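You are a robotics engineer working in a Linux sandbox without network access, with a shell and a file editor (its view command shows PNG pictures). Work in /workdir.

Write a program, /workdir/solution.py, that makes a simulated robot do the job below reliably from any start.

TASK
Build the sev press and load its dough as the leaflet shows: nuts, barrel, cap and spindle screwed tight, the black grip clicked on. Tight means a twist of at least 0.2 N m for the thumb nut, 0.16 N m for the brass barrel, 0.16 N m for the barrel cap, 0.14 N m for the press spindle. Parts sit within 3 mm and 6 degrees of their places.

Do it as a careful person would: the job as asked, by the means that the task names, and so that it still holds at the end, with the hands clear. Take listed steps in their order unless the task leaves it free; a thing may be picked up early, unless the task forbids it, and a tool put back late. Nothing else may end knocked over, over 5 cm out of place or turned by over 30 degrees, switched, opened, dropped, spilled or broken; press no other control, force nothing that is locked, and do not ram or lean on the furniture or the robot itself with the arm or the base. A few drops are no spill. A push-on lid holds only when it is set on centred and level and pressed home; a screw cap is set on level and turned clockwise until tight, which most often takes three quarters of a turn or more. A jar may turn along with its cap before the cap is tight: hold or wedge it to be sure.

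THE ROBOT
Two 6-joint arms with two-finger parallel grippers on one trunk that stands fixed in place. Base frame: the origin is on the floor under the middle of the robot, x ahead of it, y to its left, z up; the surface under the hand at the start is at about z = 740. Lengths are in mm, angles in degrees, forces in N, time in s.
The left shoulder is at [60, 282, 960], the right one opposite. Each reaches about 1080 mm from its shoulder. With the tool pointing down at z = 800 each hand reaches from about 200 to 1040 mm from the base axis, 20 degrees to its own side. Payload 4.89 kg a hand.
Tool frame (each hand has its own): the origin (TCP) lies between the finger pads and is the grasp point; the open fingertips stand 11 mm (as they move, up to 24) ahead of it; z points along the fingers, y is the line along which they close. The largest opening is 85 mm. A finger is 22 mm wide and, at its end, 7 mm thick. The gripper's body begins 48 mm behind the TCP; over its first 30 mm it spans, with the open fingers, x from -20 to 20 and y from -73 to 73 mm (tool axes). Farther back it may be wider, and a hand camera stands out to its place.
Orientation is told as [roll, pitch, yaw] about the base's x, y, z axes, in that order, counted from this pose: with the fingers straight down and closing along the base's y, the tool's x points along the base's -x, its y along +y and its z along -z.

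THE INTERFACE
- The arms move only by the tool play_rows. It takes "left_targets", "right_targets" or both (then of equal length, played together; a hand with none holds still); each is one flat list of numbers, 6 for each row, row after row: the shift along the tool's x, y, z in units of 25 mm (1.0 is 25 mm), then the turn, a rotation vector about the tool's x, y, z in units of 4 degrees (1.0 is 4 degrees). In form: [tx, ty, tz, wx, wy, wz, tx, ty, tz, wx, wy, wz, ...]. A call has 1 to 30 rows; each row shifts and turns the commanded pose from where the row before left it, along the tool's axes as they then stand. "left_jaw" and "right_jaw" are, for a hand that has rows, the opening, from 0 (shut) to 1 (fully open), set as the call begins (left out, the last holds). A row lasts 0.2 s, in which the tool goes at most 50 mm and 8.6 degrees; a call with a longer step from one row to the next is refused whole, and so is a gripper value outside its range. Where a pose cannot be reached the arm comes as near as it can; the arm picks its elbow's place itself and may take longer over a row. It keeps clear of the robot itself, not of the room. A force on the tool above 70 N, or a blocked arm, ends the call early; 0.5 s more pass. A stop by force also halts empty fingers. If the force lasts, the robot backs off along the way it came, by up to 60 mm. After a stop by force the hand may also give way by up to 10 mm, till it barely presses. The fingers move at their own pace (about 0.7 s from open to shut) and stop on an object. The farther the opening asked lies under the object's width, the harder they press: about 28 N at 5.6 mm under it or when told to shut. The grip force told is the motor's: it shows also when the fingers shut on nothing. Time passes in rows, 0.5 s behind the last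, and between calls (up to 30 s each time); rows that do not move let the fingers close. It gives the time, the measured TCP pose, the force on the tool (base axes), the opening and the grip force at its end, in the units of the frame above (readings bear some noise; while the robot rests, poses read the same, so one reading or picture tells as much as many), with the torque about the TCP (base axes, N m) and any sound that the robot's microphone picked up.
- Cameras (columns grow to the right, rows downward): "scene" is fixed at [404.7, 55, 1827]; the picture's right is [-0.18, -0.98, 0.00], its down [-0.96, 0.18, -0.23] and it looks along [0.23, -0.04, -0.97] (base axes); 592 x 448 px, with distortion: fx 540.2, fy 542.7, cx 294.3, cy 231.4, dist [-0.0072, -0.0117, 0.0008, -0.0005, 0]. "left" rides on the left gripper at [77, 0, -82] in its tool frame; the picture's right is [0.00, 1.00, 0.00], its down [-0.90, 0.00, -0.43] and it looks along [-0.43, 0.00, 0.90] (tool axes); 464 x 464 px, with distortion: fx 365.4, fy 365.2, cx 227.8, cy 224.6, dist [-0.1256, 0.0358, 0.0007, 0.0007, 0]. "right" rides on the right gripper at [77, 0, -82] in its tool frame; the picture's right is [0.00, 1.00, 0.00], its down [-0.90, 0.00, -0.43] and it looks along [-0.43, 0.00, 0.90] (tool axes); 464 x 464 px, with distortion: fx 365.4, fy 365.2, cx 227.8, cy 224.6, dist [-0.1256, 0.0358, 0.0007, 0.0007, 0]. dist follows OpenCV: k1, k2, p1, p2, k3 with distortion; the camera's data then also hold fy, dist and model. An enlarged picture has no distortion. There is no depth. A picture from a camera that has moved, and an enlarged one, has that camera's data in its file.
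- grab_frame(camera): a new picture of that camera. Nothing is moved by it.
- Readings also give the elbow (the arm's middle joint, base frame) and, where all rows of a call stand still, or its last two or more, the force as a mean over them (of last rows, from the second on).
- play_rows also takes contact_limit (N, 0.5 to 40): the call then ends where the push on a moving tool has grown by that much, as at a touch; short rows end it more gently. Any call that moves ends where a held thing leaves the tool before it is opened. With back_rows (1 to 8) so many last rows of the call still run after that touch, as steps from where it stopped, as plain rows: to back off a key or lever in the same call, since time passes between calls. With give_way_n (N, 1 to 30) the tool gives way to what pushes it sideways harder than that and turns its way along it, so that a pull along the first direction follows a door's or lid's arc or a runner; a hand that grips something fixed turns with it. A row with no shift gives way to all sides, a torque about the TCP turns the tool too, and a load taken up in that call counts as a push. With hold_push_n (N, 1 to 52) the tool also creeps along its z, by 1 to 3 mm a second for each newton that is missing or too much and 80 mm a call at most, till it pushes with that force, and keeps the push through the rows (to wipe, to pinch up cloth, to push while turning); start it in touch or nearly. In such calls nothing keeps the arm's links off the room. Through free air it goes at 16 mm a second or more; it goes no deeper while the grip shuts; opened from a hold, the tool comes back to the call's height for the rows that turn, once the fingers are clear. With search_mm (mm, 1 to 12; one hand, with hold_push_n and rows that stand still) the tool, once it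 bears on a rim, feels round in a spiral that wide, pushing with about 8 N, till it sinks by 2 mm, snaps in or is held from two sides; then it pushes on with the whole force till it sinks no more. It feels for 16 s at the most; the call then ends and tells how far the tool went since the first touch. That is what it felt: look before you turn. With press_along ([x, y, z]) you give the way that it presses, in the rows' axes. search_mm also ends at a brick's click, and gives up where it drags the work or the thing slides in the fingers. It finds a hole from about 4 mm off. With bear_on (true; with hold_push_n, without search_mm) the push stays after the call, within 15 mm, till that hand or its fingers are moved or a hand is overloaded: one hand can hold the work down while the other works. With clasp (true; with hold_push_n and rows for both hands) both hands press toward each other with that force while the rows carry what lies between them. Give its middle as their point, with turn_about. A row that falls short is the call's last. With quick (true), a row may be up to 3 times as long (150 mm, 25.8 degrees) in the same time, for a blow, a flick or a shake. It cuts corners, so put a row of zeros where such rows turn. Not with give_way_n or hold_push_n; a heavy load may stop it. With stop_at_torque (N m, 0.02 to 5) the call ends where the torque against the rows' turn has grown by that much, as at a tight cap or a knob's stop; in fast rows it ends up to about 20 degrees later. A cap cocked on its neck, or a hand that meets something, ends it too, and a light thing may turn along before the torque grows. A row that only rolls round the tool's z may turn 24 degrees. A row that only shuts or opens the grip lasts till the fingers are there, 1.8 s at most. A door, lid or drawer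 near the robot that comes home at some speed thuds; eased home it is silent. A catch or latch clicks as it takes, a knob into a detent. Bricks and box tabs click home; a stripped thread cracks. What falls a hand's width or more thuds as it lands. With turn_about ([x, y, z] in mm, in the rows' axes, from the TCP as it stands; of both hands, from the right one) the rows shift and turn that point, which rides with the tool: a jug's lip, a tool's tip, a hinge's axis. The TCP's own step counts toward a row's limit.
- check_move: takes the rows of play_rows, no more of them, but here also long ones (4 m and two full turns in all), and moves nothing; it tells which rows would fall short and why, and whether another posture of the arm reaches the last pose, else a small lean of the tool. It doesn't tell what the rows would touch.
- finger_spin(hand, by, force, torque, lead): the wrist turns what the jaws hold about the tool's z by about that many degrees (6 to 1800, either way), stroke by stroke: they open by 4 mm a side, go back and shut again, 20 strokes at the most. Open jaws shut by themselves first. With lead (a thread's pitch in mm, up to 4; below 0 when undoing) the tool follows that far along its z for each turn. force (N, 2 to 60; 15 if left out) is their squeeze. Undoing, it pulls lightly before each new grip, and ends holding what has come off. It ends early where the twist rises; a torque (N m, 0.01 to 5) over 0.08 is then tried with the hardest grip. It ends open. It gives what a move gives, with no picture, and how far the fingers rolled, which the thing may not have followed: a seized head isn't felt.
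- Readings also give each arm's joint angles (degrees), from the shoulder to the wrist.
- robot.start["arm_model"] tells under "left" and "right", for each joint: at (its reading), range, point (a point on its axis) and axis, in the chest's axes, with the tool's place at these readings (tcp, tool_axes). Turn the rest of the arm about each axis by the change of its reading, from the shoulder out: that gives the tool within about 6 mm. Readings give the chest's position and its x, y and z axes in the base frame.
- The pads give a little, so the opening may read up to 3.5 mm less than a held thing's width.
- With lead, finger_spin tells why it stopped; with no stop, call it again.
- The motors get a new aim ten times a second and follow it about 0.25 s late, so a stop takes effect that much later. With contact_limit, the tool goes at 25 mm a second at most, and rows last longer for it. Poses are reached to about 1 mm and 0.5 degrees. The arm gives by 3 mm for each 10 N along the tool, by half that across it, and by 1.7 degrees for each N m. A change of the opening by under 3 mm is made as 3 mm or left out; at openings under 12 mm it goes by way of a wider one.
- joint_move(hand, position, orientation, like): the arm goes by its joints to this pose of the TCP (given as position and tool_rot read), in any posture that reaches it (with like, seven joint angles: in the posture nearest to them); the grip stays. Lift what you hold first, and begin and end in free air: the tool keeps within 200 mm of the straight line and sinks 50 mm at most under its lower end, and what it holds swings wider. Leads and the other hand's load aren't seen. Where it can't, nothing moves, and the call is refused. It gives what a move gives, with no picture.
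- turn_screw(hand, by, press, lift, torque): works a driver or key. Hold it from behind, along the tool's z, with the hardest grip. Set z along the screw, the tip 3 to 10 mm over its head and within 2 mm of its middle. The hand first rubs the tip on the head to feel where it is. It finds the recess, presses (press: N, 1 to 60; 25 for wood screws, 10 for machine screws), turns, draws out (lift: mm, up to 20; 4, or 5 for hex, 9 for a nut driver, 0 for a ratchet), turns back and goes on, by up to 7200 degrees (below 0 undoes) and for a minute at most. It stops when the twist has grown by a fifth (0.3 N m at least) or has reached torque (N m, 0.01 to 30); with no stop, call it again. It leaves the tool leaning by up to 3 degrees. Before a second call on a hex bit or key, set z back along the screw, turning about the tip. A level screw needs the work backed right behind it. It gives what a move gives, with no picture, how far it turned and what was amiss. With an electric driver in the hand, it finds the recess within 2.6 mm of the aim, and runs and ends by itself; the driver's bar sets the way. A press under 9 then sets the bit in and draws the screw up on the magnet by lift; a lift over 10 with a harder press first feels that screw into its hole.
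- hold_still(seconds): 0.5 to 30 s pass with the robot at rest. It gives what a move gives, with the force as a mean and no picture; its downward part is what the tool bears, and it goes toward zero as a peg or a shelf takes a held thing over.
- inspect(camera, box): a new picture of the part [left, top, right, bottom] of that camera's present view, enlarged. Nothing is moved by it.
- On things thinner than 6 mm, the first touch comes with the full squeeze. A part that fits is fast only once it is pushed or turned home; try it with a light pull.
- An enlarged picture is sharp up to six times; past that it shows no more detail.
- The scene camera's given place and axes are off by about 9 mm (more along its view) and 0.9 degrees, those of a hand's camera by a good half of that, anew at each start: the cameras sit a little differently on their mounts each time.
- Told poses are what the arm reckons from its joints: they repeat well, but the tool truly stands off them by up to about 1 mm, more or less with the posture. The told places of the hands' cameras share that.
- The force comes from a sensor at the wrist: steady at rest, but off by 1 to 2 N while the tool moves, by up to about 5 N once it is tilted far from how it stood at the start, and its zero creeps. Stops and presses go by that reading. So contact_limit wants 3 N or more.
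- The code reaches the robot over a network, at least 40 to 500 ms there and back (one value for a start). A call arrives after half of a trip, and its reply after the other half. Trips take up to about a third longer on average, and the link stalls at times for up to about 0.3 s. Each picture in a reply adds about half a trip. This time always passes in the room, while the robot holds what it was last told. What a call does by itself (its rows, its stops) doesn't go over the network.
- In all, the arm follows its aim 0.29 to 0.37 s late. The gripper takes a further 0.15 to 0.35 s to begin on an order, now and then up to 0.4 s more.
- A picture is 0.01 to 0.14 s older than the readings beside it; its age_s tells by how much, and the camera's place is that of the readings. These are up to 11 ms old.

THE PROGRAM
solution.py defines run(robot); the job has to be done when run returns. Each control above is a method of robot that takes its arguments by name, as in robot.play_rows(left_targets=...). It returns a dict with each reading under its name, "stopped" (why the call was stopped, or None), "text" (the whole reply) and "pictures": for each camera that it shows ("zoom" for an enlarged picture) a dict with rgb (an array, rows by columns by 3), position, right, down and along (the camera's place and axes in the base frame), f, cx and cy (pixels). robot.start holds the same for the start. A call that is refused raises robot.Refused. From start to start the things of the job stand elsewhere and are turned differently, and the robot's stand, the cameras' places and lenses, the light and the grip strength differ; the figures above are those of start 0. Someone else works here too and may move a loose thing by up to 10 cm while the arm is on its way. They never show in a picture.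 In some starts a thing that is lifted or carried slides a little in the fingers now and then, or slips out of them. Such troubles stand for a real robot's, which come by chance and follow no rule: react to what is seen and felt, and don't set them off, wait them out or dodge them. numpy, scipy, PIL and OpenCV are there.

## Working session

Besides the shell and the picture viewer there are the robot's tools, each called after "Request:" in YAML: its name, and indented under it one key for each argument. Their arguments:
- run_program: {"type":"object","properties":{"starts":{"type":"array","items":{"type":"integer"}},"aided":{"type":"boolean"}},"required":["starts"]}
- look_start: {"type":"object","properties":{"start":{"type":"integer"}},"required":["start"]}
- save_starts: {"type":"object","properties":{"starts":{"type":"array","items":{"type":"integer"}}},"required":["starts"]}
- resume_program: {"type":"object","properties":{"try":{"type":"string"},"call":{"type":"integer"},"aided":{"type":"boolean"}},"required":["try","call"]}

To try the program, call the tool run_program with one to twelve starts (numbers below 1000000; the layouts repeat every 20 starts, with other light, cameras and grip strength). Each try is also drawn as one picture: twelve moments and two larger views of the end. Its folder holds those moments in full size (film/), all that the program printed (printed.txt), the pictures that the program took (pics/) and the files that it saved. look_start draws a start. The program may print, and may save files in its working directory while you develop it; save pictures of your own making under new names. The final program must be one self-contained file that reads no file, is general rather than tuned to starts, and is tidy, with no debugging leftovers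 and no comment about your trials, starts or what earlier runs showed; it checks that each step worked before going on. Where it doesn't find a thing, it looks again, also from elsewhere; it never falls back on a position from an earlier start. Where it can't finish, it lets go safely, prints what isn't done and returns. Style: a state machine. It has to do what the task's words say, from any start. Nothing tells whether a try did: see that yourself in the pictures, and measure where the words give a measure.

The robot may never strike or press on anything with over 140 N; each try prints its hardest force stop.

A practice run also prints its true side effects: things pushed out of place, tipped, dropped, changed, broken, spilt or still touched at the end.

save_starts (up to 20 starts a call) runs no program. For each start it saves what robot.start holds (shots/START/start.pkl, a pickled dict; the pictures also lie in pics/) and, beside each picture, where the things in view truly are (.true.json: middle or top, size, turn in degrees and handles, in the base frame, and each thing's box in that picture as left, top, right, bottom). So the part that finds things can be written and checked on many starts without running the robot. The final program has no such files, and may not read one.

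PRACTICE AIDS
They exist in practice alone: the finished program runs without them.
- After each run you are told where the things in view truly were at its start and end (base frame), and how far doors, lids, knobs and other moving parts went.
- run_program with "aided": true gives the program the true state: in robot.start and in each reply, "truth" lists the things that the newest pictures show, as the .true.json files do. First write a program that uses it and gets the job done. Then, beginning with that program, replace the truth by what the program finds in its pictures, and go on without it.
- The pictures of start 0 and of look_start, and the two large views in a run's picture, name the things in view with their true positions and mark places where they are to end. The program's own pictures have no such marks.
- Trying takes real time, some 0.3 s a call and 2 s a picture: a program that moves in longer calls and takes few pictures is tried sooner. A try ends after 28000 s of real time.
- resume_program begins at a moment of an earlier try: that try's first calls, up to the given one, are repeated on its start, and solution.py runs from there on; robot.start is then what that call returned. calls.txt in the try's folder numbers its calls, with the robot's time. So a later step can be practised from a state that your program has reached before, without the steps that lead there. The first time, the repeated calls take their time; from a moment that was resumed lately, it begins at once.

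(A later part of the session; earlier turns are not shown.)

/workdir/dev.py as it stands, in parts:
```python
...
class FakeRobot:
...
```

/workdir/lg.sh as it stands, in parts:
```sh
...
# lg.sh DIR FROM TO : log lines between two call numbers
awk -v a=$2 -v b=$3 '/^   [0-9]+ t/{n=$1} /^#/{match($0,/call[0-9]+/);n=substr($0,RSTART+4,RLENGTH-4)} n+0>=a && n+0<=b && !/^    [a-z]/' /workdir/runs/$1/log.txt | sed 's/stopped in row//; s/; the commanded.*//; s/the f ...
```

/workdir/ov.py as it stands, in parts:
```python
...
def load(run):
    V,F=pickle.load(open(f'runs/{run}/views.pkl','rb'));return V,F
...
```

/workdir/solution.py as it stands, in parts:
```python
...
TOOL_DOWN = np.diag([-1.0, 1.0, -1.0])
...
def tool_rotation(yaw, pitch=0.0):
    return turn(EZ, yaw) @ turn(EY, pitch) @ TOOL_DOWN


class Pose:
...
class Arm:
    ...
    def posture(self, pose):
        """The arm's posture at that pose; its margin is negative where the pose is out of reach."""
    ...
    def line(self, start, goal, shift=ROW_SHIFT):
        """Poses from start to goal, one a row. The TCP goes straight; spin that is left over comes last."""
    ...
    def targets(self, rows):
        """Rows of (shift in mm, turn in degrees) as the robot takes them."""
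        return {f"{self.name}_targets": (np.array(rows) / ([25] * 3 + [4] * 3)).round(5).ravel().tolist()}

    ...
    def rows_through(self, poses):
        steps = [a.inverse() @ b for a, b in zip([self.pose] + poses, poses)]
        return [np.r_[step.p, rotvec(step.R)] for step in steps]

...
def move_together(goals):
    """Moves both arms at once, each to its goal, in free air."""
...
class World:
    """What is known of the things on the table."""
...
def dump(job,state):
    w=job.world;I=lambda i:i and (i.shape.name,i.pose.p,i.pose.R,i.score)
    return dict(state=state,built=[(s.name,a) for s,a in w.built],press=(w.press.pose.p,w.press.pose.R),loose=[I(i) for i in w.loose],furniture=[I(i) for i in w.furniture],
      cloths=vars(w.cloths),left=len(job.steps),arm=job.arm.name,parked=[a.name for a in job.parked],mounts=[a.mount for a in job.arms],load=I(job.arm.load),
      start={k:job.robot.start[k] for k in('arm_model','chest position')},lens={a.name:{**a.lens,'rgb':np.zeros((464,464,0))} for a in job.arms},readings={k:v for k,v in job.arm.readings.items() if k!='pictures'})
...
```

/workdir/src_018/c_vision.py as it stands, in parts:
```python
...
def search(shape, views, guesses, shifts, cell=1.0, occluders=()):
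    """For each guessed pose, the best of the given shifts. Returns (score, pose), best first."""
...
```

```bash
cd /workdir; for r in 019_start42 019_start45 019_start31 019_start50; do echo "== $r"; n=$(grep -n -m1 'something lies' runs/$r/log.txt | cut -d: -f1); sed -n "$((n-16)),$((n+8))p" runs/$r/log.txt | sed 's/stopped in row//; s/; the commanded.*//; s/the force on the tool changed by as much.*/touch/; s/, /,/g' | cut -c1-190; done
```

```text
== 019_start42
   48 t82.4 l n6 jaw=85 p[691.3,312.5,864.9] r[0.2,-0.1,-57.9] F[0.4,-0.7,-0.7] T[0.11,0.03,-0.01] w85.3 g0.1   
  > locate.recognise v[47,49] catch dish sc0.87 su234 p[690.9,312.3,747.8] tilt0.1 yaw-0.0 TRUE [692.0,313.0,761.0] tilt0 z[749.0,773.0]
# pick catch dish call49 t82.4
  > grasp tool50 lean50 Band(width=74,height=18,depth=6) pad[0.  0.  8.7] open85
  FAULT flip
   50 t86.2 l n10 jaw=85 p[699.3,279.8,793.8] r[-0.8,49.8,-75.7] F[-1.1,0.5,-1.6] T[0.15,-0.04,-0.08] w85.3 g0.0   
  > pick.fit v[47,49,51] catch dish sc0.89 su353 p[690.9,312.3,747.8] tilt0.1 yaw74.7 TRUE [692.0,313.0,761.0] tilt0 z[749.0,773.0]
  > pick.fit v[51] catch dish sc0.84 su120 p[691.0,312.4,747.7] tilt0.1 yaw74.7 TRUE [692.0,313.0,761.0] tilt0 z[749.0,773.0]
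   52 t89.6 l n11 contact=4 p[692.8,305.8,770.9] r[0.0,50.1,-75.6] F[-1.1,1.2,-1.5] T[0.08,-0.06,-0.05] w85.3 g0.1   
   53 t91.7 l n1 jaw=0 p[692.3,306.3,771.5] r[0.0,50.1,-75.6] F[-1.1,1.1,-1.8] T[0.15,-0.04,-0.08] w72.4 g37.7   
   54 t94.3 l n4  p[692.1,306.1,799.9] r[0.0,50.1,-75.6] F[-1.4,1.2,-2.0] T[0.11,-0.06,-0.1] w72.4 g38.0   
# set_down catch dish call54 t94.3
   55 t100.2 l n25  p[428.1,119.1,812.2] r[0.1,-58.3,0.1] F[-1.4,-0.6,-0.4] T[0.05,-0.14,0.05] w72.4 g37.6   
  > see_load.fit v[56] catch dish sc0.75 su102 p[452.3,118.8,811.8] tilt108.6 yaw61.5 TRUE [442.0,119.0,809.0] tilt108 z[760.0,858.0]
  > see_load.best_fit v[56] catch dish sc0.76 su105 p[452.4,118.8,811.7] tilt108.1 yaw61.9 TRUE [442.0,119.0,809.0] tilt108 z[760.0,858.0]
   57 t102.8 l n8 contact=4 p[428.3,119.0,810.5] r[0.1,-58.2,0.1] F[-1.2,-0.2,-0.4] T[0.01,-0.13,0.0] w72.4 g37.8   
  SETBACK something lies on the spot for it
# recover catch dish call57 t102.8
   58 t105.0 l n7 contact=8 p[428.3,119.1,830.4] r[0.1,-58.2,0.1] F[-1.0,-0.1,-0.7] T[0.04,-0.17,-0.03] w72.4 g38.3   
# set_down catch dish call58 t105.0
   59 t106.2 l n1  p[427.0,120.2,811.8] r[0.2,-58.1,-0.3] F[-0.9,-0.5,-0.8] T[0.03,-0.15,0.04] w72.4 g37.2   
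  > see_load.fit v[60] catch dish sc0.76 su105 p[450.9,119.9,811.0] tilt108.1 yaw61.7 TRUE [441.0,121.0,808.0] tilt108 z[760.0,857.0]
  > see_load.best_fit v[60] catch dish sc0.76 su105 p[450.9,119.9,810.9] tilt107.9 yaw62.0 TRUE [441.0,121.0,808.0] tilt108 z[760.0,857.0]
   61 t107.9 l n8 contact=4 p[427.0,120.7,810.6] r[0.1,-58.1,-0.4] F[-0.6,-0.1,-0.5] T[0.01,-0.12,0.0] w72.4 g37.9   
  SETBACK something lies on the spot for it
== 019_start45
   176 t263.5 l n6 jaw=85 p[749.7,444.3,866.0] r[0.3,0.0,-47.0] F[0.1,-0.1,-0.2] T[-0.01,0.01,0.01] w85.0 g0.0   
  > locate.recognise v[175,177] cradle sc0.74 su421 p[749.0,443.8,754.9] tilt8.0 yaw101.6 TRUE [758.0,433.0,763.0] tilt8 z[744.0,781.0]
# pick cradle call177 t263.5
  > grasp tool32 lean40 Band(width=68,height=5,depth=3.3) pad[-6.5  0.  13.2] open82
  FAULT flip
   178 t268.7 l n11 jaw=82 p[742.7,425.8,804.0] r[-1.0,32.1,-109.3] F[-0.2,0.2,0.4] T[-0.08,-0.01,-0.03] w81.9 g0.1   
  > pick.fit v[175,177,179] cradle sc0.73 su575 p[749.0,443.6,755.0] tilt8.1 yaw101.6 TRUE [758.0,433.0,763.0] tilt8 z[744.0,781.0]
  > pick.fit v[179] cradle sc0.66 su161 p[748.9,443.2,755.2] tilt8.2 yaw101.6 TRUE [758.0,433.0,763.0] tilt8 z[744.0,781.0]
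   180 t272.1 l n11 contact=4 p[748.8,442.6,774.8] r[-1.0,32.1,-109.3] F[-0.2,0.1,0.8] T[-0.1,0.0,-0.02] w81.9 g0.1   
   181 t274.3 l n1 jaw=0 p[748.8,442.6,774.9] r[-0.7,32.0,-109.1] F[0.3,0.2,0.9] T[-0.12,0.02,0.01] w67.9 g30.0   
   182 t275.9 l n4  p[748.9,442.8,802.8] r[-0.7,32.0,-109.1] F[0.0,-0.2,-1.9] T[0.03,-0.01,-0.01] w67.9 g29.5   
# set_down cradle call182 t275.9
   183 t282.6 l n29  p[448.5,78.8,850.3] r[0.1,-67.7,0.2] F[-4.4,0.3,2.0] T[0.05,0.26,-0.01] w67.9 g29.8   
  > see_load.fit v[184] cradle sc0.72 su165 p[467.4,79.6,852.7] tilt107.4 yaw-62.4 TRUE [459.0,92.0,858.0] tilt107 z[775.0,941.0]
  > see_load.best_fit v[184] cradle sc0.72 su167 p[467.1,79.6,852.6] tilt107.1 yaw-62.6 TRUE [459.0,92.0,858.0] tilt107 z[775.0,941.0]
   185 t284.4 l n12 contact=4 p[448.5,78.9,850.5] r[0.2,-67.7,0.2] F[-4.5,0.1,2.0] T[0.06,0.26,0.03] w67.9 g29.7   
  SETBACK something lies on the spot for it
# recover cradle call185 t284.4
   186 t286.6 l n7 contact=8 p[448.1,78.7,871.0] r[0.2,-67.6,0.1] F[-4.7,0.2,1.3] T[0.06,0.15,-0.02] w67.9 g29.7   
# set_down cradle call186 t286.6
   187 t287.9 l n2  p[447.6,79.3,852.2] r[0.0,-68.4,0.3] F[-4.6,-0.3,1.6] T[0.08,0.21,0.08] w67.9 g29.7   
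  > see_load.fit v[188] cradle sc0.72 su166 p[466.5,79.8,854.5] tilt108.2 yaw-61.4 TRUE [458.0,92.0,860.0] tilt108 z[777.0,942.0]
  > see_load.best_fit v[188] cradle sc0.72 su167 p[466.4,79.7,854.5] tilt108.3 yaw-61.5 TRUE [458.0,92.0,860.0] tilt108 z[777.0,942.0]
   189 t289.6 l n12 contact=4 p[447.7,79.4,852.1] r[0.0,-68.3,0.3] F[-4.6,-0.3,1.7] T[0.08,0.21,0.08] w67.9 g29.4   
  SETBACK something lies on the spot for it
== 019_start31
# pick steel die call608 t1350.3
  > grasp None
  > grasp None
  > grasp tool35 lean140 Band(width=48.8,height=4,depth=3) pad[ 6.5  0.  20.1] open57
   609 t1367.5 r n22 jaw=56.8 p[617.9,52.3,801.1] r[-14.9,-31.9,140.3] F[-0.2,0.3,-0.2] T[-0.03,0.0,-0.01] w56.9 g0.0   
  > pick.fit v[606,608,610] steel die sc0.77 su160 p[608.8,77.0,756.2] tilt166.2 yaw-168.4 TRUE [610.0,77.0,752.0] tilt166 z[738.0,766.0]
  > pick.fit v[610] steel die sc0.68 su54 p[608.7,77.3,756.4] tilt166.5 yaw-168.4 TRUE [610.0,77.0,752.0] tilt166 z[738.0,766.0]
   611 t1369.1 r n1  p[619.5,51.2,800.5] r[-14.9,-32.6,140.3] F[-0.4,0.0,-0.4] T[0.03,-0.02,-0.04] w56.9 g0.1   
   612 t1372.2 r n11 contact=4 p[610.1,70.7,771.9] r[-14.8,-33.3,140.8] F[-0.1,0.3,0.0] T[-0.06,0.0,0.01] w56.9 g0.0   
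   613 t1374.3 r n1 jaw=0 p[610.2,70.6,772.0] r[-14.9,-33.3,140.8] F[-0.3,0.0,-0.5] T[0.0,-0.03,-0.01] w48.4 g26.9   
   614 t1376.0 r n4  p[610.0,70.6,800.2] r[-14.8,-33.3,140.8] F[-0.3,0.5,-1.0] T[-0.05,0.01,-0.03] w48.4 g27.3   
# set_down steel die call614 t1376.0
   615 t1380.3 r n18  p[505.3,90.1,825.5] r[2.7,62.7,151.6] F[0.8,0.9,2.0] T[0.11,0.31,-0.07] w48.4 g27.6   
  > see_load.fit v[616] steel die sc0.56 su43 p[519.3,81.2,821.9] tilt77.6 yaw-114.0 TRUE [524.0,78.0,823.0] tilt76 z[796.0,851.0]
  > see_load.best_fit v[616] steel die sc0.62 su57 p[518.6,81.4,822.1] tilt75.7 yaw-112.9 TRUE [524.0,78.0,823.0] tilt76 z[796.0,851.0]
   617 t1382.0 r n15 contact=4 p[505.5,90.0,825.4] r[2.7,62.6,151.6] F[1.0,1.1,2.4] T[0.13,0.37,-0.1] w48.4 g27.6   
  SETBACK something lies on the spot for it
# recover steel die call617 t1382.0
   618 t1384.4 r n7 contact=8 p[505.8,90.0,845.5] r[2.7,62.6,151.6] F[0.6,1.4,2.0] T[0.09,0.29,-0.12] w48.4 g27.2   
# set_down steel die call618 t1384.4
   619 t1385.6 r n2  p[505.8,90.2,843.5] r[1.9,63.0,150.9] F[0.5,1.0,1.7] T[0.08,0.27,-0.04] w48.4 g27.9   
  > see_load.fit v[620] steel die sc0.59 su55 p[518.9,81.3,840.2] tilt75.3 yaw-112.7 TRUE [524.0,78.0,841.0] tilt76 z[814.0,869.0]
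  > see_load.best_fit v[620] steel die sc0.61 su55 p[518.9,81.2,840.1] tilt75.3 yaw-112.6 TRUE [524.0,78.0,841.0] tilt76 z[814.0,869.0]
   621 t1387.3 r n20 contact=4 p[505.8,90.1,843.4] r[2.0,63.0,151.0] F[0.4,0.9,2.0] T[0.11,0.3,-0.04] w48.4 g27.8   
  SETBACK something lies on the spot for it
== 019_start50
   REFUSED play_rows row 1 steps farther than a row can; nothing moved
# recover steel die call827 t1528.8
   828 t1531.2 r n7 contact=8 p[543.1,108.2,982.7] r[-16.1,63.1,131.4] F[1.8,-1.3,0.1] T[0.08,0.28,0.02] w48.4 g33.8   
# set_down steel die call828 t1531.2
   829 t1532.2 r n6  p[543.2,108.1,979.9] r[-16.1,63.1,131.4] F[1.8,-0.7,1.9] T[0.17,0.49,-0.05] w48.4 g33.5   
  > see_load.fit v[830] steel die sc0.58 su52 p[555.4,101.0,975.6] tilt75.5 yaw65.0 TRUE [560.0,97.0,977.0] tilt76 z[943.0,1012.0]
  > see_load.best_fit v[830] steel die sc0.59 su53 p[555.3,101.1,975.8] tilt75.5 yaw64.8 TRUE [560.0,97.0,977.0] tilt76 z[943.0,1012.0]
   REFUSED play_rows row 1 steps farther than a row can; nothing moved
# recover steel die call830 t1532.2
   831 t1534.5 r n7 contact=8 p[542.9,108.8,999.8] r[-16.1,63.1,131.4] F[1.6,-1.1,1.2] T[0.14,0.4,0.0] w48.4 g33.8   
# set_down steel die call831 t1534.5
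   832 t1535.6 r n6  p[543.2,108.7,998.0] r[-15.0,63.2,132.9] F[1.5,-1.0,1.4] T[0.14,0.41,0.0] w48.4 g33.8   
  > see_load.fit v[833] steel die sc0.59 su51 p[555.3,101.7,993.8] tilt75.5 yaw65.4 TRUE [560.0,98.0,995.0] tilt76 z[961.0,1030.0]
  > see_load.best_fit v[833] steel die sc0.60 su52 p[555.3,101.7,993.9] tilt75.7 yaw65.1 TRUE [560.0,98.0,995.0] tilt76 z[961.0,1030.0]
   834 t1536.7 r n30 contact=4 p[543.2,108.7,998.1] r[-15.0,63.2,132.8] F[1.5,-0.9,1.3] T[0.12,0.4,-0.01] w48.4 g33.8   
   835 t1542.2 r n24 contact=4 p[543.6,121.7,902.0] r[-15.1,63.2,132.8] F[1.9,-0.9,1.8] T[0.15,0.48,-0.03] w48.4 g33.7   
  SETBACK something lies on the spot for it
# recover steel die call835 t1542.2
   836 t1544.3 r n7 contact=8 p[544.1,122.4,922.6] r[-15.0,63.2,132.9] F[2.1,-0.3,0.7] T[0.07,0.37,-0.11] w48.4 g33.5   
# set_down steel die call836 t1544.3
   837 t1545.3 r n4  p[543.8,121.9,919.8] r[-15.3,63.6,132.6] F[1.8,-0.9,1.1] T[0.12,0.4,-0.02] w48.4 g33.6   
  > see_load.fit v[838] steel die sc0.59 su52 p[556.0,114.7,915.8] tilt75.0 yaw65.6 TRUE [561.0,111.0,917.0] tilt76 z[883.0,952.0]
  > see_load.best_fit v[838] steel die sc0.59 su53 p[555.9,114.8,915.9] tilt75.1 yaw65.6 TRUE [561.0,111.0,917.0] tilt76 z[883.0,952.0]
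   839 t1546.5 r n30 contact=4 p[543.7,121.9,919.7] r[-15.3,63.7,132.6] F[2.0,-1.3,1.1] T[0.14,0.41,0.0] w48.4 g33.2   
   840 t1548.5 r n6 contact=4 p[543.3,122.8,904.2] r[-15.3,63.7,132.6] F[2.0,-0.9,1.8] T[0.17,0.48,-0.04] w48.4 g34.0   
```

```bash
cd /workdir && grep -E '^ *(57|58|55)[ :.]' runs/019_start42/calls.txt | cut -c1-900; echo; grep -E '^ *(617|835)[ :.]' runs/019_start31/calls.txt runs/019_start50/calls.txt| cut -c1-700; grep -n -B3 -A3 REFUSED runs/019_start37/log.txt | cut -c1-200; n=$(grep -n -m1 'REFUSED' runs/019_start50/log.txt | cut -d: -f1); sed -n "$((n-14)),$((n))p" runs/019_start50/log.txt | cut -c1-200
```

```text
55 100.2 s play_rows
57 102.8 s play_rows
58 105.0 s play_rows

runs/019_start31/calls.txt:617 1382.0 s play_rows
runs/019_start50/calls.txt:617 1124.8 s inspect
runs/019_start50/calls.txt:835 1542.2 s play_rows
1402-   1083 t2062.0 r n27  p[485.0, 38.9, 870.2] r[-16.6, 63.3, 129.4] F[1.4, 0.7, -3.4] T[-0.25, -0.3, -0.16] w55.3 g35.5   
1403-  > see_load.fit v[1084] black hand grip sc0.47 su42 p[508.1, 21.6, 870.0] tilt103.3 yaw50.8 TRUE [499.0, 29.0, 866.0] tilt105 z[827.0, 904.0]
1404-  > see_load.best_fit v[1084] black hand grip sc0.50 su48 p[507.6, 21.7, 869.9] tilt101.0 yaw51.8 TRUE [499.0, 29.0, 866.0] tilt105 z[827.0, 904.0]
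1405:   REFUSED play_rows row 1 steps farther than a row can; nothing moved
1406-# recover black hand grip call1084 t2062.0
1407-   1085 t2064.9 r n7 contact=8 p[485.2, 38.6, 889.7] r[-16.5, 63.2, 129.4] F[1.2, 1.0, -3.2] T[-0.25, -0.3, -0.21] w55.3 g34.7   
1408-# set_down black hand grip call1085 t2064.9
# pick steel die call808 t1496.0
  > grasp None
  > grasp None
  > grasp tool40 lean140 Band(width=48.8, height=4, depth=3) pad[ 6.5  0.  20.1] open63
   809 t1504.0 r n8 jaw=62.8 p[658.5, -10.7, 790.8] r[0.1, -39.9, 111.7] F[-2.7, 1.5, 0.9] T[-0.23, -0.39, -0.2] w63.2 g0.0   
  > pick.fit v[806, 808, 810] steel die sc0.59 su112 p[647.1, 17.2, 748.8] tilt179.8 yaw-8.1
  > pick.fit v[810] steel die sc0.33 su7 p[647.2, 17.3, 748.7] tilt179.7 yaw-8.1
   811 t1507.0 r n11 contact=4 p[650.2, 9.6, 764.1] r[0.1, -39.9, 111.8] F[-2.8, 0.9, 0.3] T[-0.12, -0.4, -0.22] w63.2 g0.0   
   812 t1509.0 r n1 jaw=0 p[650.2, 9.6, 764.2] r[0.1, -39.9, 111.8] F[-2.6, 0.8, 0.4] T[-0.11, -0.36, -0.21] w48.4 g33.5   
   813 t1510.5 r n4  p[650.2, 9.7, 792.6] r[0.1, -39.9, 111.8] F[-3.2, 2.3, -0.2] T[-0.26, -0.42, -0.22] w48.4 g33.1   
# set_down steel die call813 t1510.5
   814 t1515.2 r n25  p[543.9, 107.5, 887.2] r[-16.3, 63.2, 131.3] F[2.0, -1.1, 1.5] T[0.17, 0.44, -0.02] w48.4 g34.0   
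  > see_load.fit v[815] steel die sc0.44 su23 p[557.9, 99.0, 882.8] tilt74.9 yaw65.2 TRUE [561.0, 96.0, 885.0] tilt76 z[850.0, 919.0]
  > see_load.best_fit v[815] steel die sc0.61 su54 p[556.4, 100.0, 882.9] tilt75.4 yaw64.8 TRUE [561.0, 96.0, 885.0] tilt76 z[850.0, 919.0]
   REFUSED play_rows row 1 steps farther than a row can; nothing moved
```

```bash
cd /workdir && cat > exp/e12.py <<'EOF'


import pickle,time
def run(robot):
    readings=dict(robot.start);arms=[Arm(robot,n,readings) for n in('left','right')]
    w=World();rng=np.random.default_rng(int(robot.start['left_position'][0]*10))
    out=[];t0=time.time()
    for arm in arms:
        move_together({a:Pose([450,480*a.side,1070],TOOL_DOWN) for a in arms})
        move_together({arm:Pose([600,150*arm.side,1000],TOOL_DOWN)})
        n=0
        while n<450 and time.time()-t0<1500:
            p=[rng.uniform(350,900),arm.side*rng.uniform(-250,520),rng.uniform(765,830) if rng.random()<.8 else rng.uniform(830,1000)]
            pose=Pose(p,tool_rotation(rng.uniform(0,360),rng.uniform(-72,72)))
            if arm.posture(pose).margin<0: continue
            n+=1;line=arm.line(arm.pose,pose);k=max(1,math.ceil(len(line)/6));poses=line[::-1][::k][::-1]
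            try: r=robot.check_move(**arm.targets(arm.rows_through(poses)))
            except robot.Refused as e: print('refused',e);continue
            out.append((arm.name,pose.p,pose.R,len(poses),{k:v for k,v in r.items() if k!='pictures'}))
            if n<4: print(r.keys(),r['text'][:600])
    pickle.dump(out,open('reach.pkl','wb'));print(len(out),time.time()-t0)
EOF
cat src/[a-h]_*.py exp/e12.py > solution.py; python -c "import runpy;runpy.run_path('solution.py')"
```

```text
(no output)
```

Request:
run_program:
  starts: [2,10]
  aided: true

```text
start 2: the program ran to its end; ended at 142 s after 904 calls; force stops 0; side effects: none; picture: runs/020_start2/film.png
truly, at the start (base frame, mm): press base middle [638.0, 153.0, 774.0], turned -87.0 degrees; catch dish middle [692.0, 313.0, 761.0], turned 34.0 degrees; leg sleeve middle [587.0, 284.0, 770.0], turned -89.0 degrees; leg sleeve middle [558.0, 456.0, 770.0], turned 138.0 degrees; leg sleeve middle [614.0, 436.0, 770.0], turned 21.0 degrees; three-armed cradle middle [722.0, 470.0, 760.0], turned -114.0 degrees; steel die middle [490.0, -24.0, 753.0], turned -50.0 degrees; dough roll middle [609.0, -247.0, 768.0], turned 87.0 degrees; white piston middle [606.0, -44.0, 760.0], turned 139.0 degrees; thumb nut middle [527.0, 282.0, 756.0], turned -89.0 degrees; thumb nut middle [526.0, 342.0, 756.0], turned -89.0 degrees; thumb nut middle [514.0, 434.0, 756.0], turned -53.0 degrees; brass barrel middle [685.0, -227.0, 782.0], turned -153.0 degrees; barrel cap middle [540.0, -135.0, 759.0], turned -90.0 degrees; press spindle middle [720.0, -45.0, 783.0], turned -90.0 degrees; black hand grip middle [380.0, -166.0, 753.0], turned 109.0 degrees
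truly, at the end (base frame, mm): press base middle [638.0, 153.0, 774.0], turned -87.0 degrees; catch dish middle [692.0, 313.0, 761.0], turned 34.0 degrees; leg sleeve middle [587.0, 284.0, 770.0], turned -89.0 degrees; leg sleeve middle [558.0, 456.0, 770.0], turned 138.0 degrees; leg sleeve middle [614.0, 436.0, 770.0], turned 21.0 degrees; three-armed cradle middle [722.0, 470.0, 760.0], turned -114.0 degrees; steel die middle [490.0, -24.0, 753.0], turned -50.0 degrees; dough roll middle [609.0, -247.0, 768.0], turned 87.0 degrees; white piston middle [606.0, -44.0, 760.0], turned 139.0 degrees; thumb nut middle [527.0, 282.0, 756.0], turned -89.0 degrees; thumb nut middle [526.0, 342.0, 756.0], turned -89.0 degrees; thumb nut middle [514.0, 434.0, 756.0], turned -53.0 degrees; brass barrel middle [685.0, -227.0, 782.0], turned -153.0 degrees; barrel cap middle [540.0, -135.0, 759.0], turned -90.0 degrees; press spindle middle [720.0, -45.0, 783.0], turned -90.0 degrees; black hand grip middle [380.0, -166.0, 753.0], turned 109.0 degrees
dict_keys(['stopped', 'text', 'every row is in reach', 'truth', 'pictures']) every row is in reach
dict_keys(['stopped', 'text', 'every row is in reach', 'truth', 'pictures']) every row is in reach
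dict_keys(['stopped', 'text', 'every row is in reach', 'truth', 'pictures']) every row is in reach
dict_keys(['stopped', 'text', 'every row is in reach', 'truth', 'pictures']) every row is in reach
dict_keys(['stopped', 'text', 'every row is in reach', 'truth', 'pictures']) every row is in reach
dict_keys(['stopped', 'text', 'every row is in reach', 'truth', 'pictures']) every row is in reach
900 252.65222358703613

start 10: the program ran to its end; ended at 108 s after 904 calls; force stops 0; side effects: none; picture: runs/020_start10/film.png
truly, at the start (base frame, mm): press base middle [750.0, 98.0, 774.0], turned -87.0 degrees; catch dish middle [815.0, 260.0, 761.0], turned -90.0 degrees; leg sleeve middle [676.0, 255.0, 770.0], turned 160.0 degrees; leg sleeve middle [750.0, 267.0, 770.0], turned 38.0 degrees; leg sleeve middle [678.0, 301.0, 770.0], turned 94.0 degrees; three-armed cradle middle [824.0, 412.0, 761.0], turned -128.0 degrees; steel die middle [604.0, -97.0, 755.0], turned -38.0 degrees; dough roll middle [909.0, -182.0, 759.0], turned -88.0 degrees; white piston middle [803.0, -37.0, 756.0], turned 17.0 degrees; thumb nut middle [625.0, 240.0, 756.0], turned -90.0 degrees; thumb nut middle [625.0, 300.0, 756.0], turned -90.0 degrees; thumb nut middle [625.0, 342.0, 756.0], turned -21.0 degrees; brass barrel middle [676.0, -263.0, 782.0], turned 87.0 degrees; barrel cap middle [640.0, -185.0, 759.0], turned -90.0 degrees; press spindle middle [767.0, -96.0, 760.0], turned 36.0 degrees; black hand grip middle [561.0, -223.0, 753.0], turned 88.0 degrees
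truly, at the end (base frame, mm): press base middle [750.0, 98.0, 774.0], turned -87.0 degrees; catch dish middle [815.0, 260.0, 761.0], turned -90.0 degrees; leg sleeve middle [676.0, 255.0, 770.0], turned 160.0 degrees; leg sleeve middle [750.0, 267.0, 770.0], turned 38.0 degrees; leg sleeve middle [678.0, 301.0, 770.0], turned 94.0 degrees; three-armed cradle middle [824.0, 412.0, 761.0], turned -128.0 degrees; steel die middle [604.0, -97.0, 755.0], turned -38.0 degrees; dough roll middle [909.0, -182.0, 759.0], turned -88.0 degrees; white piston middle [803.0, -37.0, 756.0], turned 17.0 degrees; thumb nut middle [625.0, 240.0, 756.0], turned -90.0 degrees; thumb nut middle [625.0, 300.0, 756.0], turned -90.0 degrees; thumb nut middle [625.0, 342.0, 756.0], turned -21.0 degrees; brass barrel middle [676.0, -263.0, 782.0], turned 87.0 degrees; barrel cap middle [640.0, -185.0, 759.0], turned -90.0 degrees; press spindle middle [767.0, -96.0, 760.0], turned 36.0 degrees; black hand grip middle [561.0, -223.0, 753.0], turned 88.0 degrees
dict_keys(['stopped', 'text', 'every row is in reach', 'truth', 'pictures']) every row is in reach
dict_keys(['stopped', 'text', 'every row is in reach', 'truth', 'pictures']) every row is in reach
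dict_keys(['stopped', 'text', 'every row is in reach', 'truth', 'pictures']) every row is in reach
dict_keys(['stopped', 'text', 'every row is in reach', 'truth', 'pictures']) every row is in reach
dict_keys(['stopped', 'text', 'every row is in reach', 'truth', 'pictures']) every row is in reach
dict_keys(['stopped', 'text', 'every row is in reach', 'truth', 'pictures']) every row is in reach
900 208.52181696891785
```

```bash
cd /workdir && cat > t28.py <<'EOF'
exec(open('data.py').read())
import re
D=pickle.load(open('runs/020_start2/reach.pkl','rb'))+pickle.load(open('runs/020_start10/reach.pkl','rb'))
R=FakeRobot(2);A={n:Arm(R,n,R.start) for n in('left','right')}
bad=[d for d in D if not d[4].get('every row is in reach')]
print(len(bad),len(D));print(bad[0][4]['text'],[k for k in bad[0][4]])
c=collections.Counter(re.sub(r'[-\d.]+','#',d[4]['text'])[:200] for d in bad)
for k,v in c.most_common(12): print(v,k)
EOF
python t28.py
```

```text
1800 1800
every row is in reach ['stopped', 'text', 'every row is in reach', 'truth']
1746 every row is in reach
17 left hand would fall short: row # (row #: the arm would meet the robot's body; short by # mm and # degrees; no clear posture reaches the last pose from here; it does with the tool turned by [#, #, #] 
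13 right hand would fall short: row # (row #: the arm would meet the robot's body; short by # mm and # degrees; no clear posture reaches the last pose from here; it does with the tool turned by [#, #, #]
5 left hand would fall short: row #, # (row #: the arm would meet the robot's body; short by # mm and # degrees; no clear posture reaches the last pose from here; it does with the tool turned by [#, #, 
4 left hand would fall short: row # (row #: the arm would meet the robot's body; short by # mm and # degrees; another posture of the arm reaches the last pose)
3 left hand would fall short: row #, # (row #: the arm would meet the robot's body; short by # mm and # degrees; another posture of the arm reaches the last pose)
3 right hand would fall short: row #, # (row #: the arm would meet the robot's body; short by # mm and # degrees; another posture of the arm reaches the last pose)
2 right hand would fall short: row # (row #: the arm would meet the robot's body; short by # mm and # degrees; another posture of the arm reaches the last pose)
2 right hand would fall short: row #, # (row #: the arm would meet the robot's body; short by # mm and # degrees; no clear posture reaches the last pose from here; it does with the tool turned by [#, #,
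1 left hand would fall short: row #, #, # (row #: the arm would meet the robot's body; short by # mm and # degrees; another posture of the arm reaches the last pose)
1 left hand would fall short: row # (row #: the arm would meet the other arm; short by # mm and # degrees; no clear posture reaches the last pose from here; it does with the tool turned by [#, #, #] deg
1 left hand would fall short: row #, # (row #: the arm would meet the other arm; short by # mm and # degrees; no clear posture reaches the last pose from here; it does with the tool turned by [#, #, #] 
```

```bash
cd /workdir && cat > t28.py <<'EOF'
exec(open('data.py').read())
import re
D=pickle.load(open('runs/020_start2/reach.pkl','rb'))+pickle.load(open('runs/020_start10/reach.pkl','rb'))
R=FakeRobot(2);A={n:Arm(R,n,R.start) for n in('left','right')}
rows=[]
for h,p,Rr,n,r in D:
    a=A[h];pose=Pose(p,Rr);po=a.posture(pose);bad='short' in r['text']
    last=bad and re.search(r'row [\d, ]*%d \('%n,r['text']) is not None
    wrist=p-242*pose.axis
    rows.append((bad,last,*po.joints[0],*po.joints[1],*wrist,*po.angles,a.side))
    if bad: print(h[0],int(last),p.round(),'wr',wrist.round(),'j0',po.joints[0].round(),'j1',po.joints[1].round(),po.angles.round(),re.search(r'meet the (\S+ \S+); short by (\d+)',r['text']).groups() if 'meet' in r['text'] else r['text'])
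X=np.array(rows,float);np.save('v/reach.npy',X)
EOF
python t28.py | sed 's/\. */ /g' | head -60; python -c "
import pickle;s=pickle.load(open('/workdir/shots/2/start.pkl','rb'));print(s['arm_model']['left']);print(s['chest position'])"
```

```text
l 1 [675 318 823 ] wr [583 113 914 ] j0 [492 142 887 ] j1 [451 15 887 ] [-18 -16 67 73 ] ("robot's body", '19')
l 1 [582 415 824 ] wr [540 209 945 ] j0 [442 225 937 ] j1 [421 93 937 ] [-9 -4 60 85 ] ("robot's body", '19')
l 1 [646 -88 931 ] wr [ 480 -214 1054 ] j0 [ 412 -143 1035 ] j1 [ 316 -235 1035 ] [-46 -11 59 77 ] ("robot's body", '9')
l 1 [362 23 805 ] wr [193 157 915 ] j0 [156 184 825 ] j1 [ 77 77 825 ] [-36 -63 -2 -1 ] ("robot's body", '26')
l 1 [511 303 812 ] wr [415 95 890 ] j0 [326 140 898 ] j1 [267 20 898 ] [-26 5 71 95 ] ("robot's body", '31')
l 1 [366 331 781 ] wr [156 249 869 ] j0 [113 263 780 ] j1 [ 73 136 780 ] [ -18 -63 36 -164 ] ("robot's body", '77')
l 1 [711 113 940 ] wr [ 595 -63 1058 ] j0 [ 510 -11 1051 ] j1 [ 440 -125 1051 ] [-31 -4 61 -94 ] ("robot's body", '0')
l 1 [853 285 829 ] wr [804 85 957 ] j0 [707 111 960 ] j1 [673 -18 960 ] [-15 2 58 92 ] ("robot's body", '14')
l 1 [358 460 969 ] wr [ 202 578 1111 ] j0 [ 198 499 1172 ] j1 [ 331 492 1172 ] [ 87 38 -42 41 ] ("robot's body", '0')
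l 1 [720 -40 795 ] wr [ 564 -197 891 ] j0 [ 489 -132 876 ] j1 [ 401 -233 876 ] [-41 -9 66 -99 ] ("robot's body", '0')
l 1 [ 370 -146 879 ] wr [ 179 -179 1024 ] j0 [141 -92 993 ] j1 [  18 -146 993 ] [-66 -18 51 67 ] ('other arm', '4')
l 1 [ 409 -136 815 ] wr [ 194 -175 918 ] j0 [156 -96 871 ] j1 [  35 -153 871 ] [-65 -29 61 58 ] ("robot's body", '20')
l 1 [ 418 -159 774 ] wr [ 210 -169 898 ] j0 [173 -96 841 ] j1 [  54 -156 841 ] [-63 -35 52 49 ] ("robot's body", '13')
l 1 [473 170 965 ] wr [ 321 26 1086 ] j0 [ 246 89 1068 ] j1 [ 160 -13 1068 ] [ -40 -11 59 -102 ] ("robot's body", '0')
l 1 [853 165 815 ] wr [744 -26 916 ] j0 [655 13 893 ] j1 [ 601 -109 893 ] [-24 -13 65 75 ] ("robot's body", '17')
l 1 [400 -42 789 ] wr [226 46 933 ] j0 [184 92 855 ] j1 [ 87 1 855 ] [ -47 -52 16 -168 ] ("robot's body", '2')
l 1 [892 258 779 ] wr [874 33 868 ] j0 [790 59 916 ] j1 [752 -69 916 ] [-17 29 65 121 ] ("robot's body", '41')
l 1 [ 588 -127 767 ] wr [ 389 -221 868 ] j0 [ 334 -150 825 ] j1 [ 228 -232 825 ] [ -52 -25 63 -118 ] ("robot's body", '0')
l 1 [725 -12 932 ] wr [ 527 -119 1023 ] j0 [471 -74 953 ] j1 [ 389 -179 953 ] [ -38 -45 58 -139 ] ("robot's body", '0')
r 1 [894 -90 773 ] wr [762 75 891 ] j0 [679 34 855 ] j1 [620 153 855 ] [ 26 -21 -58 114 ] ("robot's body", '0')
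r 1 [ 673 -293 788 ] wr [601 -81 881 ] j0 [ 508 -115 887 ] j1 [462 10 887 ] [ 20 3 -68 86 ] ("robot's body", '0')
r 1 [ 501 -472 783 ] wr [ 517 -249 877 ] j0 [ 423 -257 910 ] j1 [ 412 -124 910 ] [   5 19 -66 -111 ] ("robot's body", '21')
r 1 [ 696 -406 986 ] wr [ 681 -205 1119 ] j0 [ 583 -218 1128 ] j1 [ 565 -85 1128 ] [  7 5 -56 -96 ] ("robot's body", '0')
r 1 [ 628 -225 784 ] wr [479 -59 878 ] j0 [403 -97 825 ] j1 [343 22 825 ] [ 27 -32 -63 125 ] ("robot's body", '0')
r 1 [462 60 788 ] wr [279 175 897 ] j0 [226 91 896 ] j1 [113 162 896 ] [ 58 -0 -63 -90 ] ("robot's body", '22')
r 1 [677 93 770 ] wr [481 195 869 ] j0 [423 136 813 ] j1 [328 230 813 ] [ 45 -34 -61 128 ] ("robot's body", '0')
r 1 [ 662 -159 823 ] wr [587 36 947 ] j0 [503 -12 972 ] j1 [437 104 972 ] [  30 14 -58 -107 ] ("robot's body", '7')
r 1 [ 828 -288 978 ] wr [ 741 -75 1055 ] j0 [ 649 -103 1026 ] j1 [ 610 25 1026 ] [ 17 -16 -71 -73 ] ("robot's body", '33')
r 1 [431 -72 779 ] wr [233 7 893 ] j0 [178 -61 845 ] j1 [ 74 23 845 ] [ 51 -29 -57 -57 ] ("robot's body", '7')
r 1 [ 721 -389 781 ] wr [ 697 -166 871 ] j0 [ 601 -184 890 ] j1 [576 -52 890 ] [  11 11 -68 -102 ] ("robot's body", '28')
r 1 [ 758 -331 811 ] wr [ 714 -121 923 ] j0 [ 618 -145 931 ] j1 [586 -15 931 ] [ 14 4 -62 -95 ] ("robot's body", '31')
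r 1 [712 203 776 ] wr [513 311 862 ] j0 [456 245 814 ] j1 [355 332 814 ] [ 49 -29 -66 121 ] ("robot's body", '0')
l 1 [705 295 779 ] wr [655 99 911 ] j0 [560 128 918 ] j1 [521 0 918 ] [-17 4 57 95 ] ("robot's body", '7')
l 1 [459 301 765 ] wr [338 121 872 ] j0 [251 167 852 ] j1 [188 49 852 ] [ -28 -12 63 -103 ] ("robot's body", '0')
l 1 [743 135 948 ] wr [ 573 -12 1039 ] j0 [507 24 974 ] j1 [443 -93 974 ] [-29 -41 60 45 ] ("robot's body", '10')
l 1 [800 -14 850 ] wr [ 648 -173 950 ] j0 [ 570 -117 921 ] j1 [ 491 -225 921 ] [ -36 -17 65 -108 ] ("robot's body", '0')
l 1 [357 198 828 ] wr [168 79 920 ] j0 [107 153 891 ] j1 [  4 68 891 ] [ -51 -17 66 -109 ] ("robot's body", '0')
l 1 [730 -74 772 ] wr [ 563 -209 884 ] j0 [ 492 -145 856 ] j1 [ 403 -245 856 ] [-42 -17 61 71 ] ("robot's body", '34')
l 1 [737 245 783 ] wr [582 77 863 ] j0 [518 102 790 ] j1 [470 -23 790 ] [ -21 -47 61 -141 ] ("robot's body", '0')
l 1 [ 426 -176 793 ] wr [ 236 -265 913 ] j0 [ 193 -175 913 ] j1 [  73 -232 913 ] [-65 0 60 -90 ] ('other arm', '31')
l 1 [ 490 -225 788 ] wr [ 287 -324 876 ] j0 [ 242 -235 872 ] j1 [ 123 -295 872 ] [-63 -2 69 88 ] ("robot's body", '70')
l 1 [640 -26 897 ] wr [ 466 -172 980 ] j0 [ 397 -104 956 ] j1 [ 303 -198 956 ] [ -45 -14 69 -105 ] ("robot's body", '0')
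l 1 [496 362 769 ] wr [281 407 871 ] j0 [235 376 787 ] j1 [309 265 787 ] [ 34 -57 -40 -23 ] ("robot's body", '55')
l 1 [504 250 766 ] wr [290 302 867 ] j0 [247 299 776 ] j1 [256 166 776 ] [  4 -64 -16 -8 ] left hand would fall short: row 5 (row 5: joint 4 at its end (1 is at the shoulder); short by 11 0 mm and 3 0 degrees; another posture of the arm reaches the last pose)
l 1 [718 463 807 ] wr [670 251 912 ] j0 [576 257 880 ] j1 [568 123 880 ] [  -3 -19 63 -111 ] ("robot's body", '0')
l 1 [765 -14 853 ] wr [ 583 -137 955 ] j0 [517 -88 897 ] j1 [ 438 -195 897 ] [-37 -35 59 50 ] ("robot's body", '15')
r 1 [353 -69 784 ] wr [ 180 -181 912 ] j0 [ 136 -210 827 ] j1 [ 63 -98 827 ] [ 33 -58 -0 -0 ] ("robot's body", '26')
r 1 [ 655 -234 771 ] wr [541 -43 868 ] j0 [453 -85 847 ] j1 [396 35 847 ] [ 25 -12 -66 103 ] ("robot's body", '0')
r 1 [ 721 -210 810 ] wr [584 -26 887 ] j0 [506 -63 836 ] j1 [449 58 836 ] [ 25 -31 -68 123 ] ("robot's body", '0')
r 1 [ 849 -105 787 ] wr [686 44 884 ] j0 [616 9 822 ] j1 [556 129 822 ] [ 27 -39 -59 133 ] ("robot's body", '0')
r 1 [381 210 813 ] wr [205 297 954 ] j0 [168 205 965 ] j1 [ 44 255 965 ] [ 68 6 -54 82 ] ('other arm', '53')
r 1 [604 -47 999 ] wr [ 423 87 1088 ] j0 [ 356 27 1043 ] j1 [ 267 126 1043 ] [ 42 -27 -66 -61 ] ("robot's body", '16')
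r 0 [ 758 -394 854 ] wr [ 804 -174 943 ] j0 [ 730 -185 1009 ] j1 [ 710 -53 1009 ] [   8 41 -61 -135 ] ("robot's body", '7')
r 1 [ 747 -114 814 ] wr [587 32 923 ] j0 [513 -10 871 ] j1 [447 106 871 ] [ 30 -31 -58 126 ] ("robot's body", '0')
{'at': [-4.9, 13.71, 0.0, 87.61, 101.31, 90.02, -4.91], 'range': [[-170.0, 170.0], [-95.0, 112.0], [0.0, 0.0], [2.0, 164.0], [-66.0, 273.0], [-170.0, 170.0], [-175.0, 175.0]], 'point': [[60.0, 420.0, 0.0], [71.8, 282.5, 0.0], [71.8, 282.5, 0.0], [160.9, 421.6, 412.9], [543.9, 454.5, 335.9], [554.8, 327.9, 335.9], [654.4, 336.5, 235.9]], 'axis': [[0.0, 0.0, -1.0], [-0.0855, 0.9963, 0.0], [0.0, 0.0, 0.0], [-0.0855, 0.9963, 0.0], [0.0855, -0.9963, 0.0], [0.9963, 0.0855, -0.0001], [0.0002, -0.0003, 1.0]], 'slides': [False, False, False, False, False, False, False], 'tcp': [654.4, 336.6, 93.9], 'tool_axes': [[-1.0, 0.0002, 0.0002], [0.0002, 1.0, 0.0003], [-0.0002, 0.0003, -1.0]]}
[0.1, 0.1, 960.0]
```

```bash
cd /workdir && ls && wc -l src/*.py && cat build.sh
```

```text
both.sh
build.sh
cams.pkl
data.py
dev.py
e1.py
e2.py
ed.py
exp
geo.pkl
geo1.py
geo2.py
geo3.py
geo4.py
last.sh
lg.sh
lib0.py
mock.py
mock0.py
mont.py
mounts0.pkl
ov.py
pics
runs
shots
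solution.py
src
src_014
src_018
start0
sum.py
survey.py
survey.txt
t1.py
t10.py
t11.py
t12.py
t13.py
t14.py
t15.py
t16.py
t2.py
t20.py
t21.py
t22.py
t23.py
t24.py
t25.py
t26.py
t27.py
t28.py
t3.py
t4.py
t5.py
t6.py
t7.py
t8.py
t9.py
tw.py
v
vis0.py
   94 src/a_head.py
  257 src/b_shapes.py
  183 src/c_vision.py
  226 src/d_arm.py
  274 src/e_survey.py
  128 src/f_world.py
   63 src/g_calib.py
  226 src/h_plan.py
  492 src/i_job.py
 1943 total
#!/bin/bash
# build.sh [dev [statefile]] : dev adds the logging wrapper
cd /workdir; cat src/[a-i]_*.py > solution.py
if [ -n "$1" ]; then cat exp/debug.py >> solution.py; sed -i 's/print(f"{self.step.shape.name}: fitted")/pass/' solution.py; fi
if [ "$1" = fault ]; then cat exp/fault.py >> solution.py; fi
if [ -n "$2" ]; then sed -i "s|^RESUME=None|RESUME='$2'|; s|def run(self):|def run(self, state=None):|; s|^        state = self.survey|        state = state or self.survey|" solution.py; fi
python -c "import runpy;runpy.run_path('solution.py')"
```

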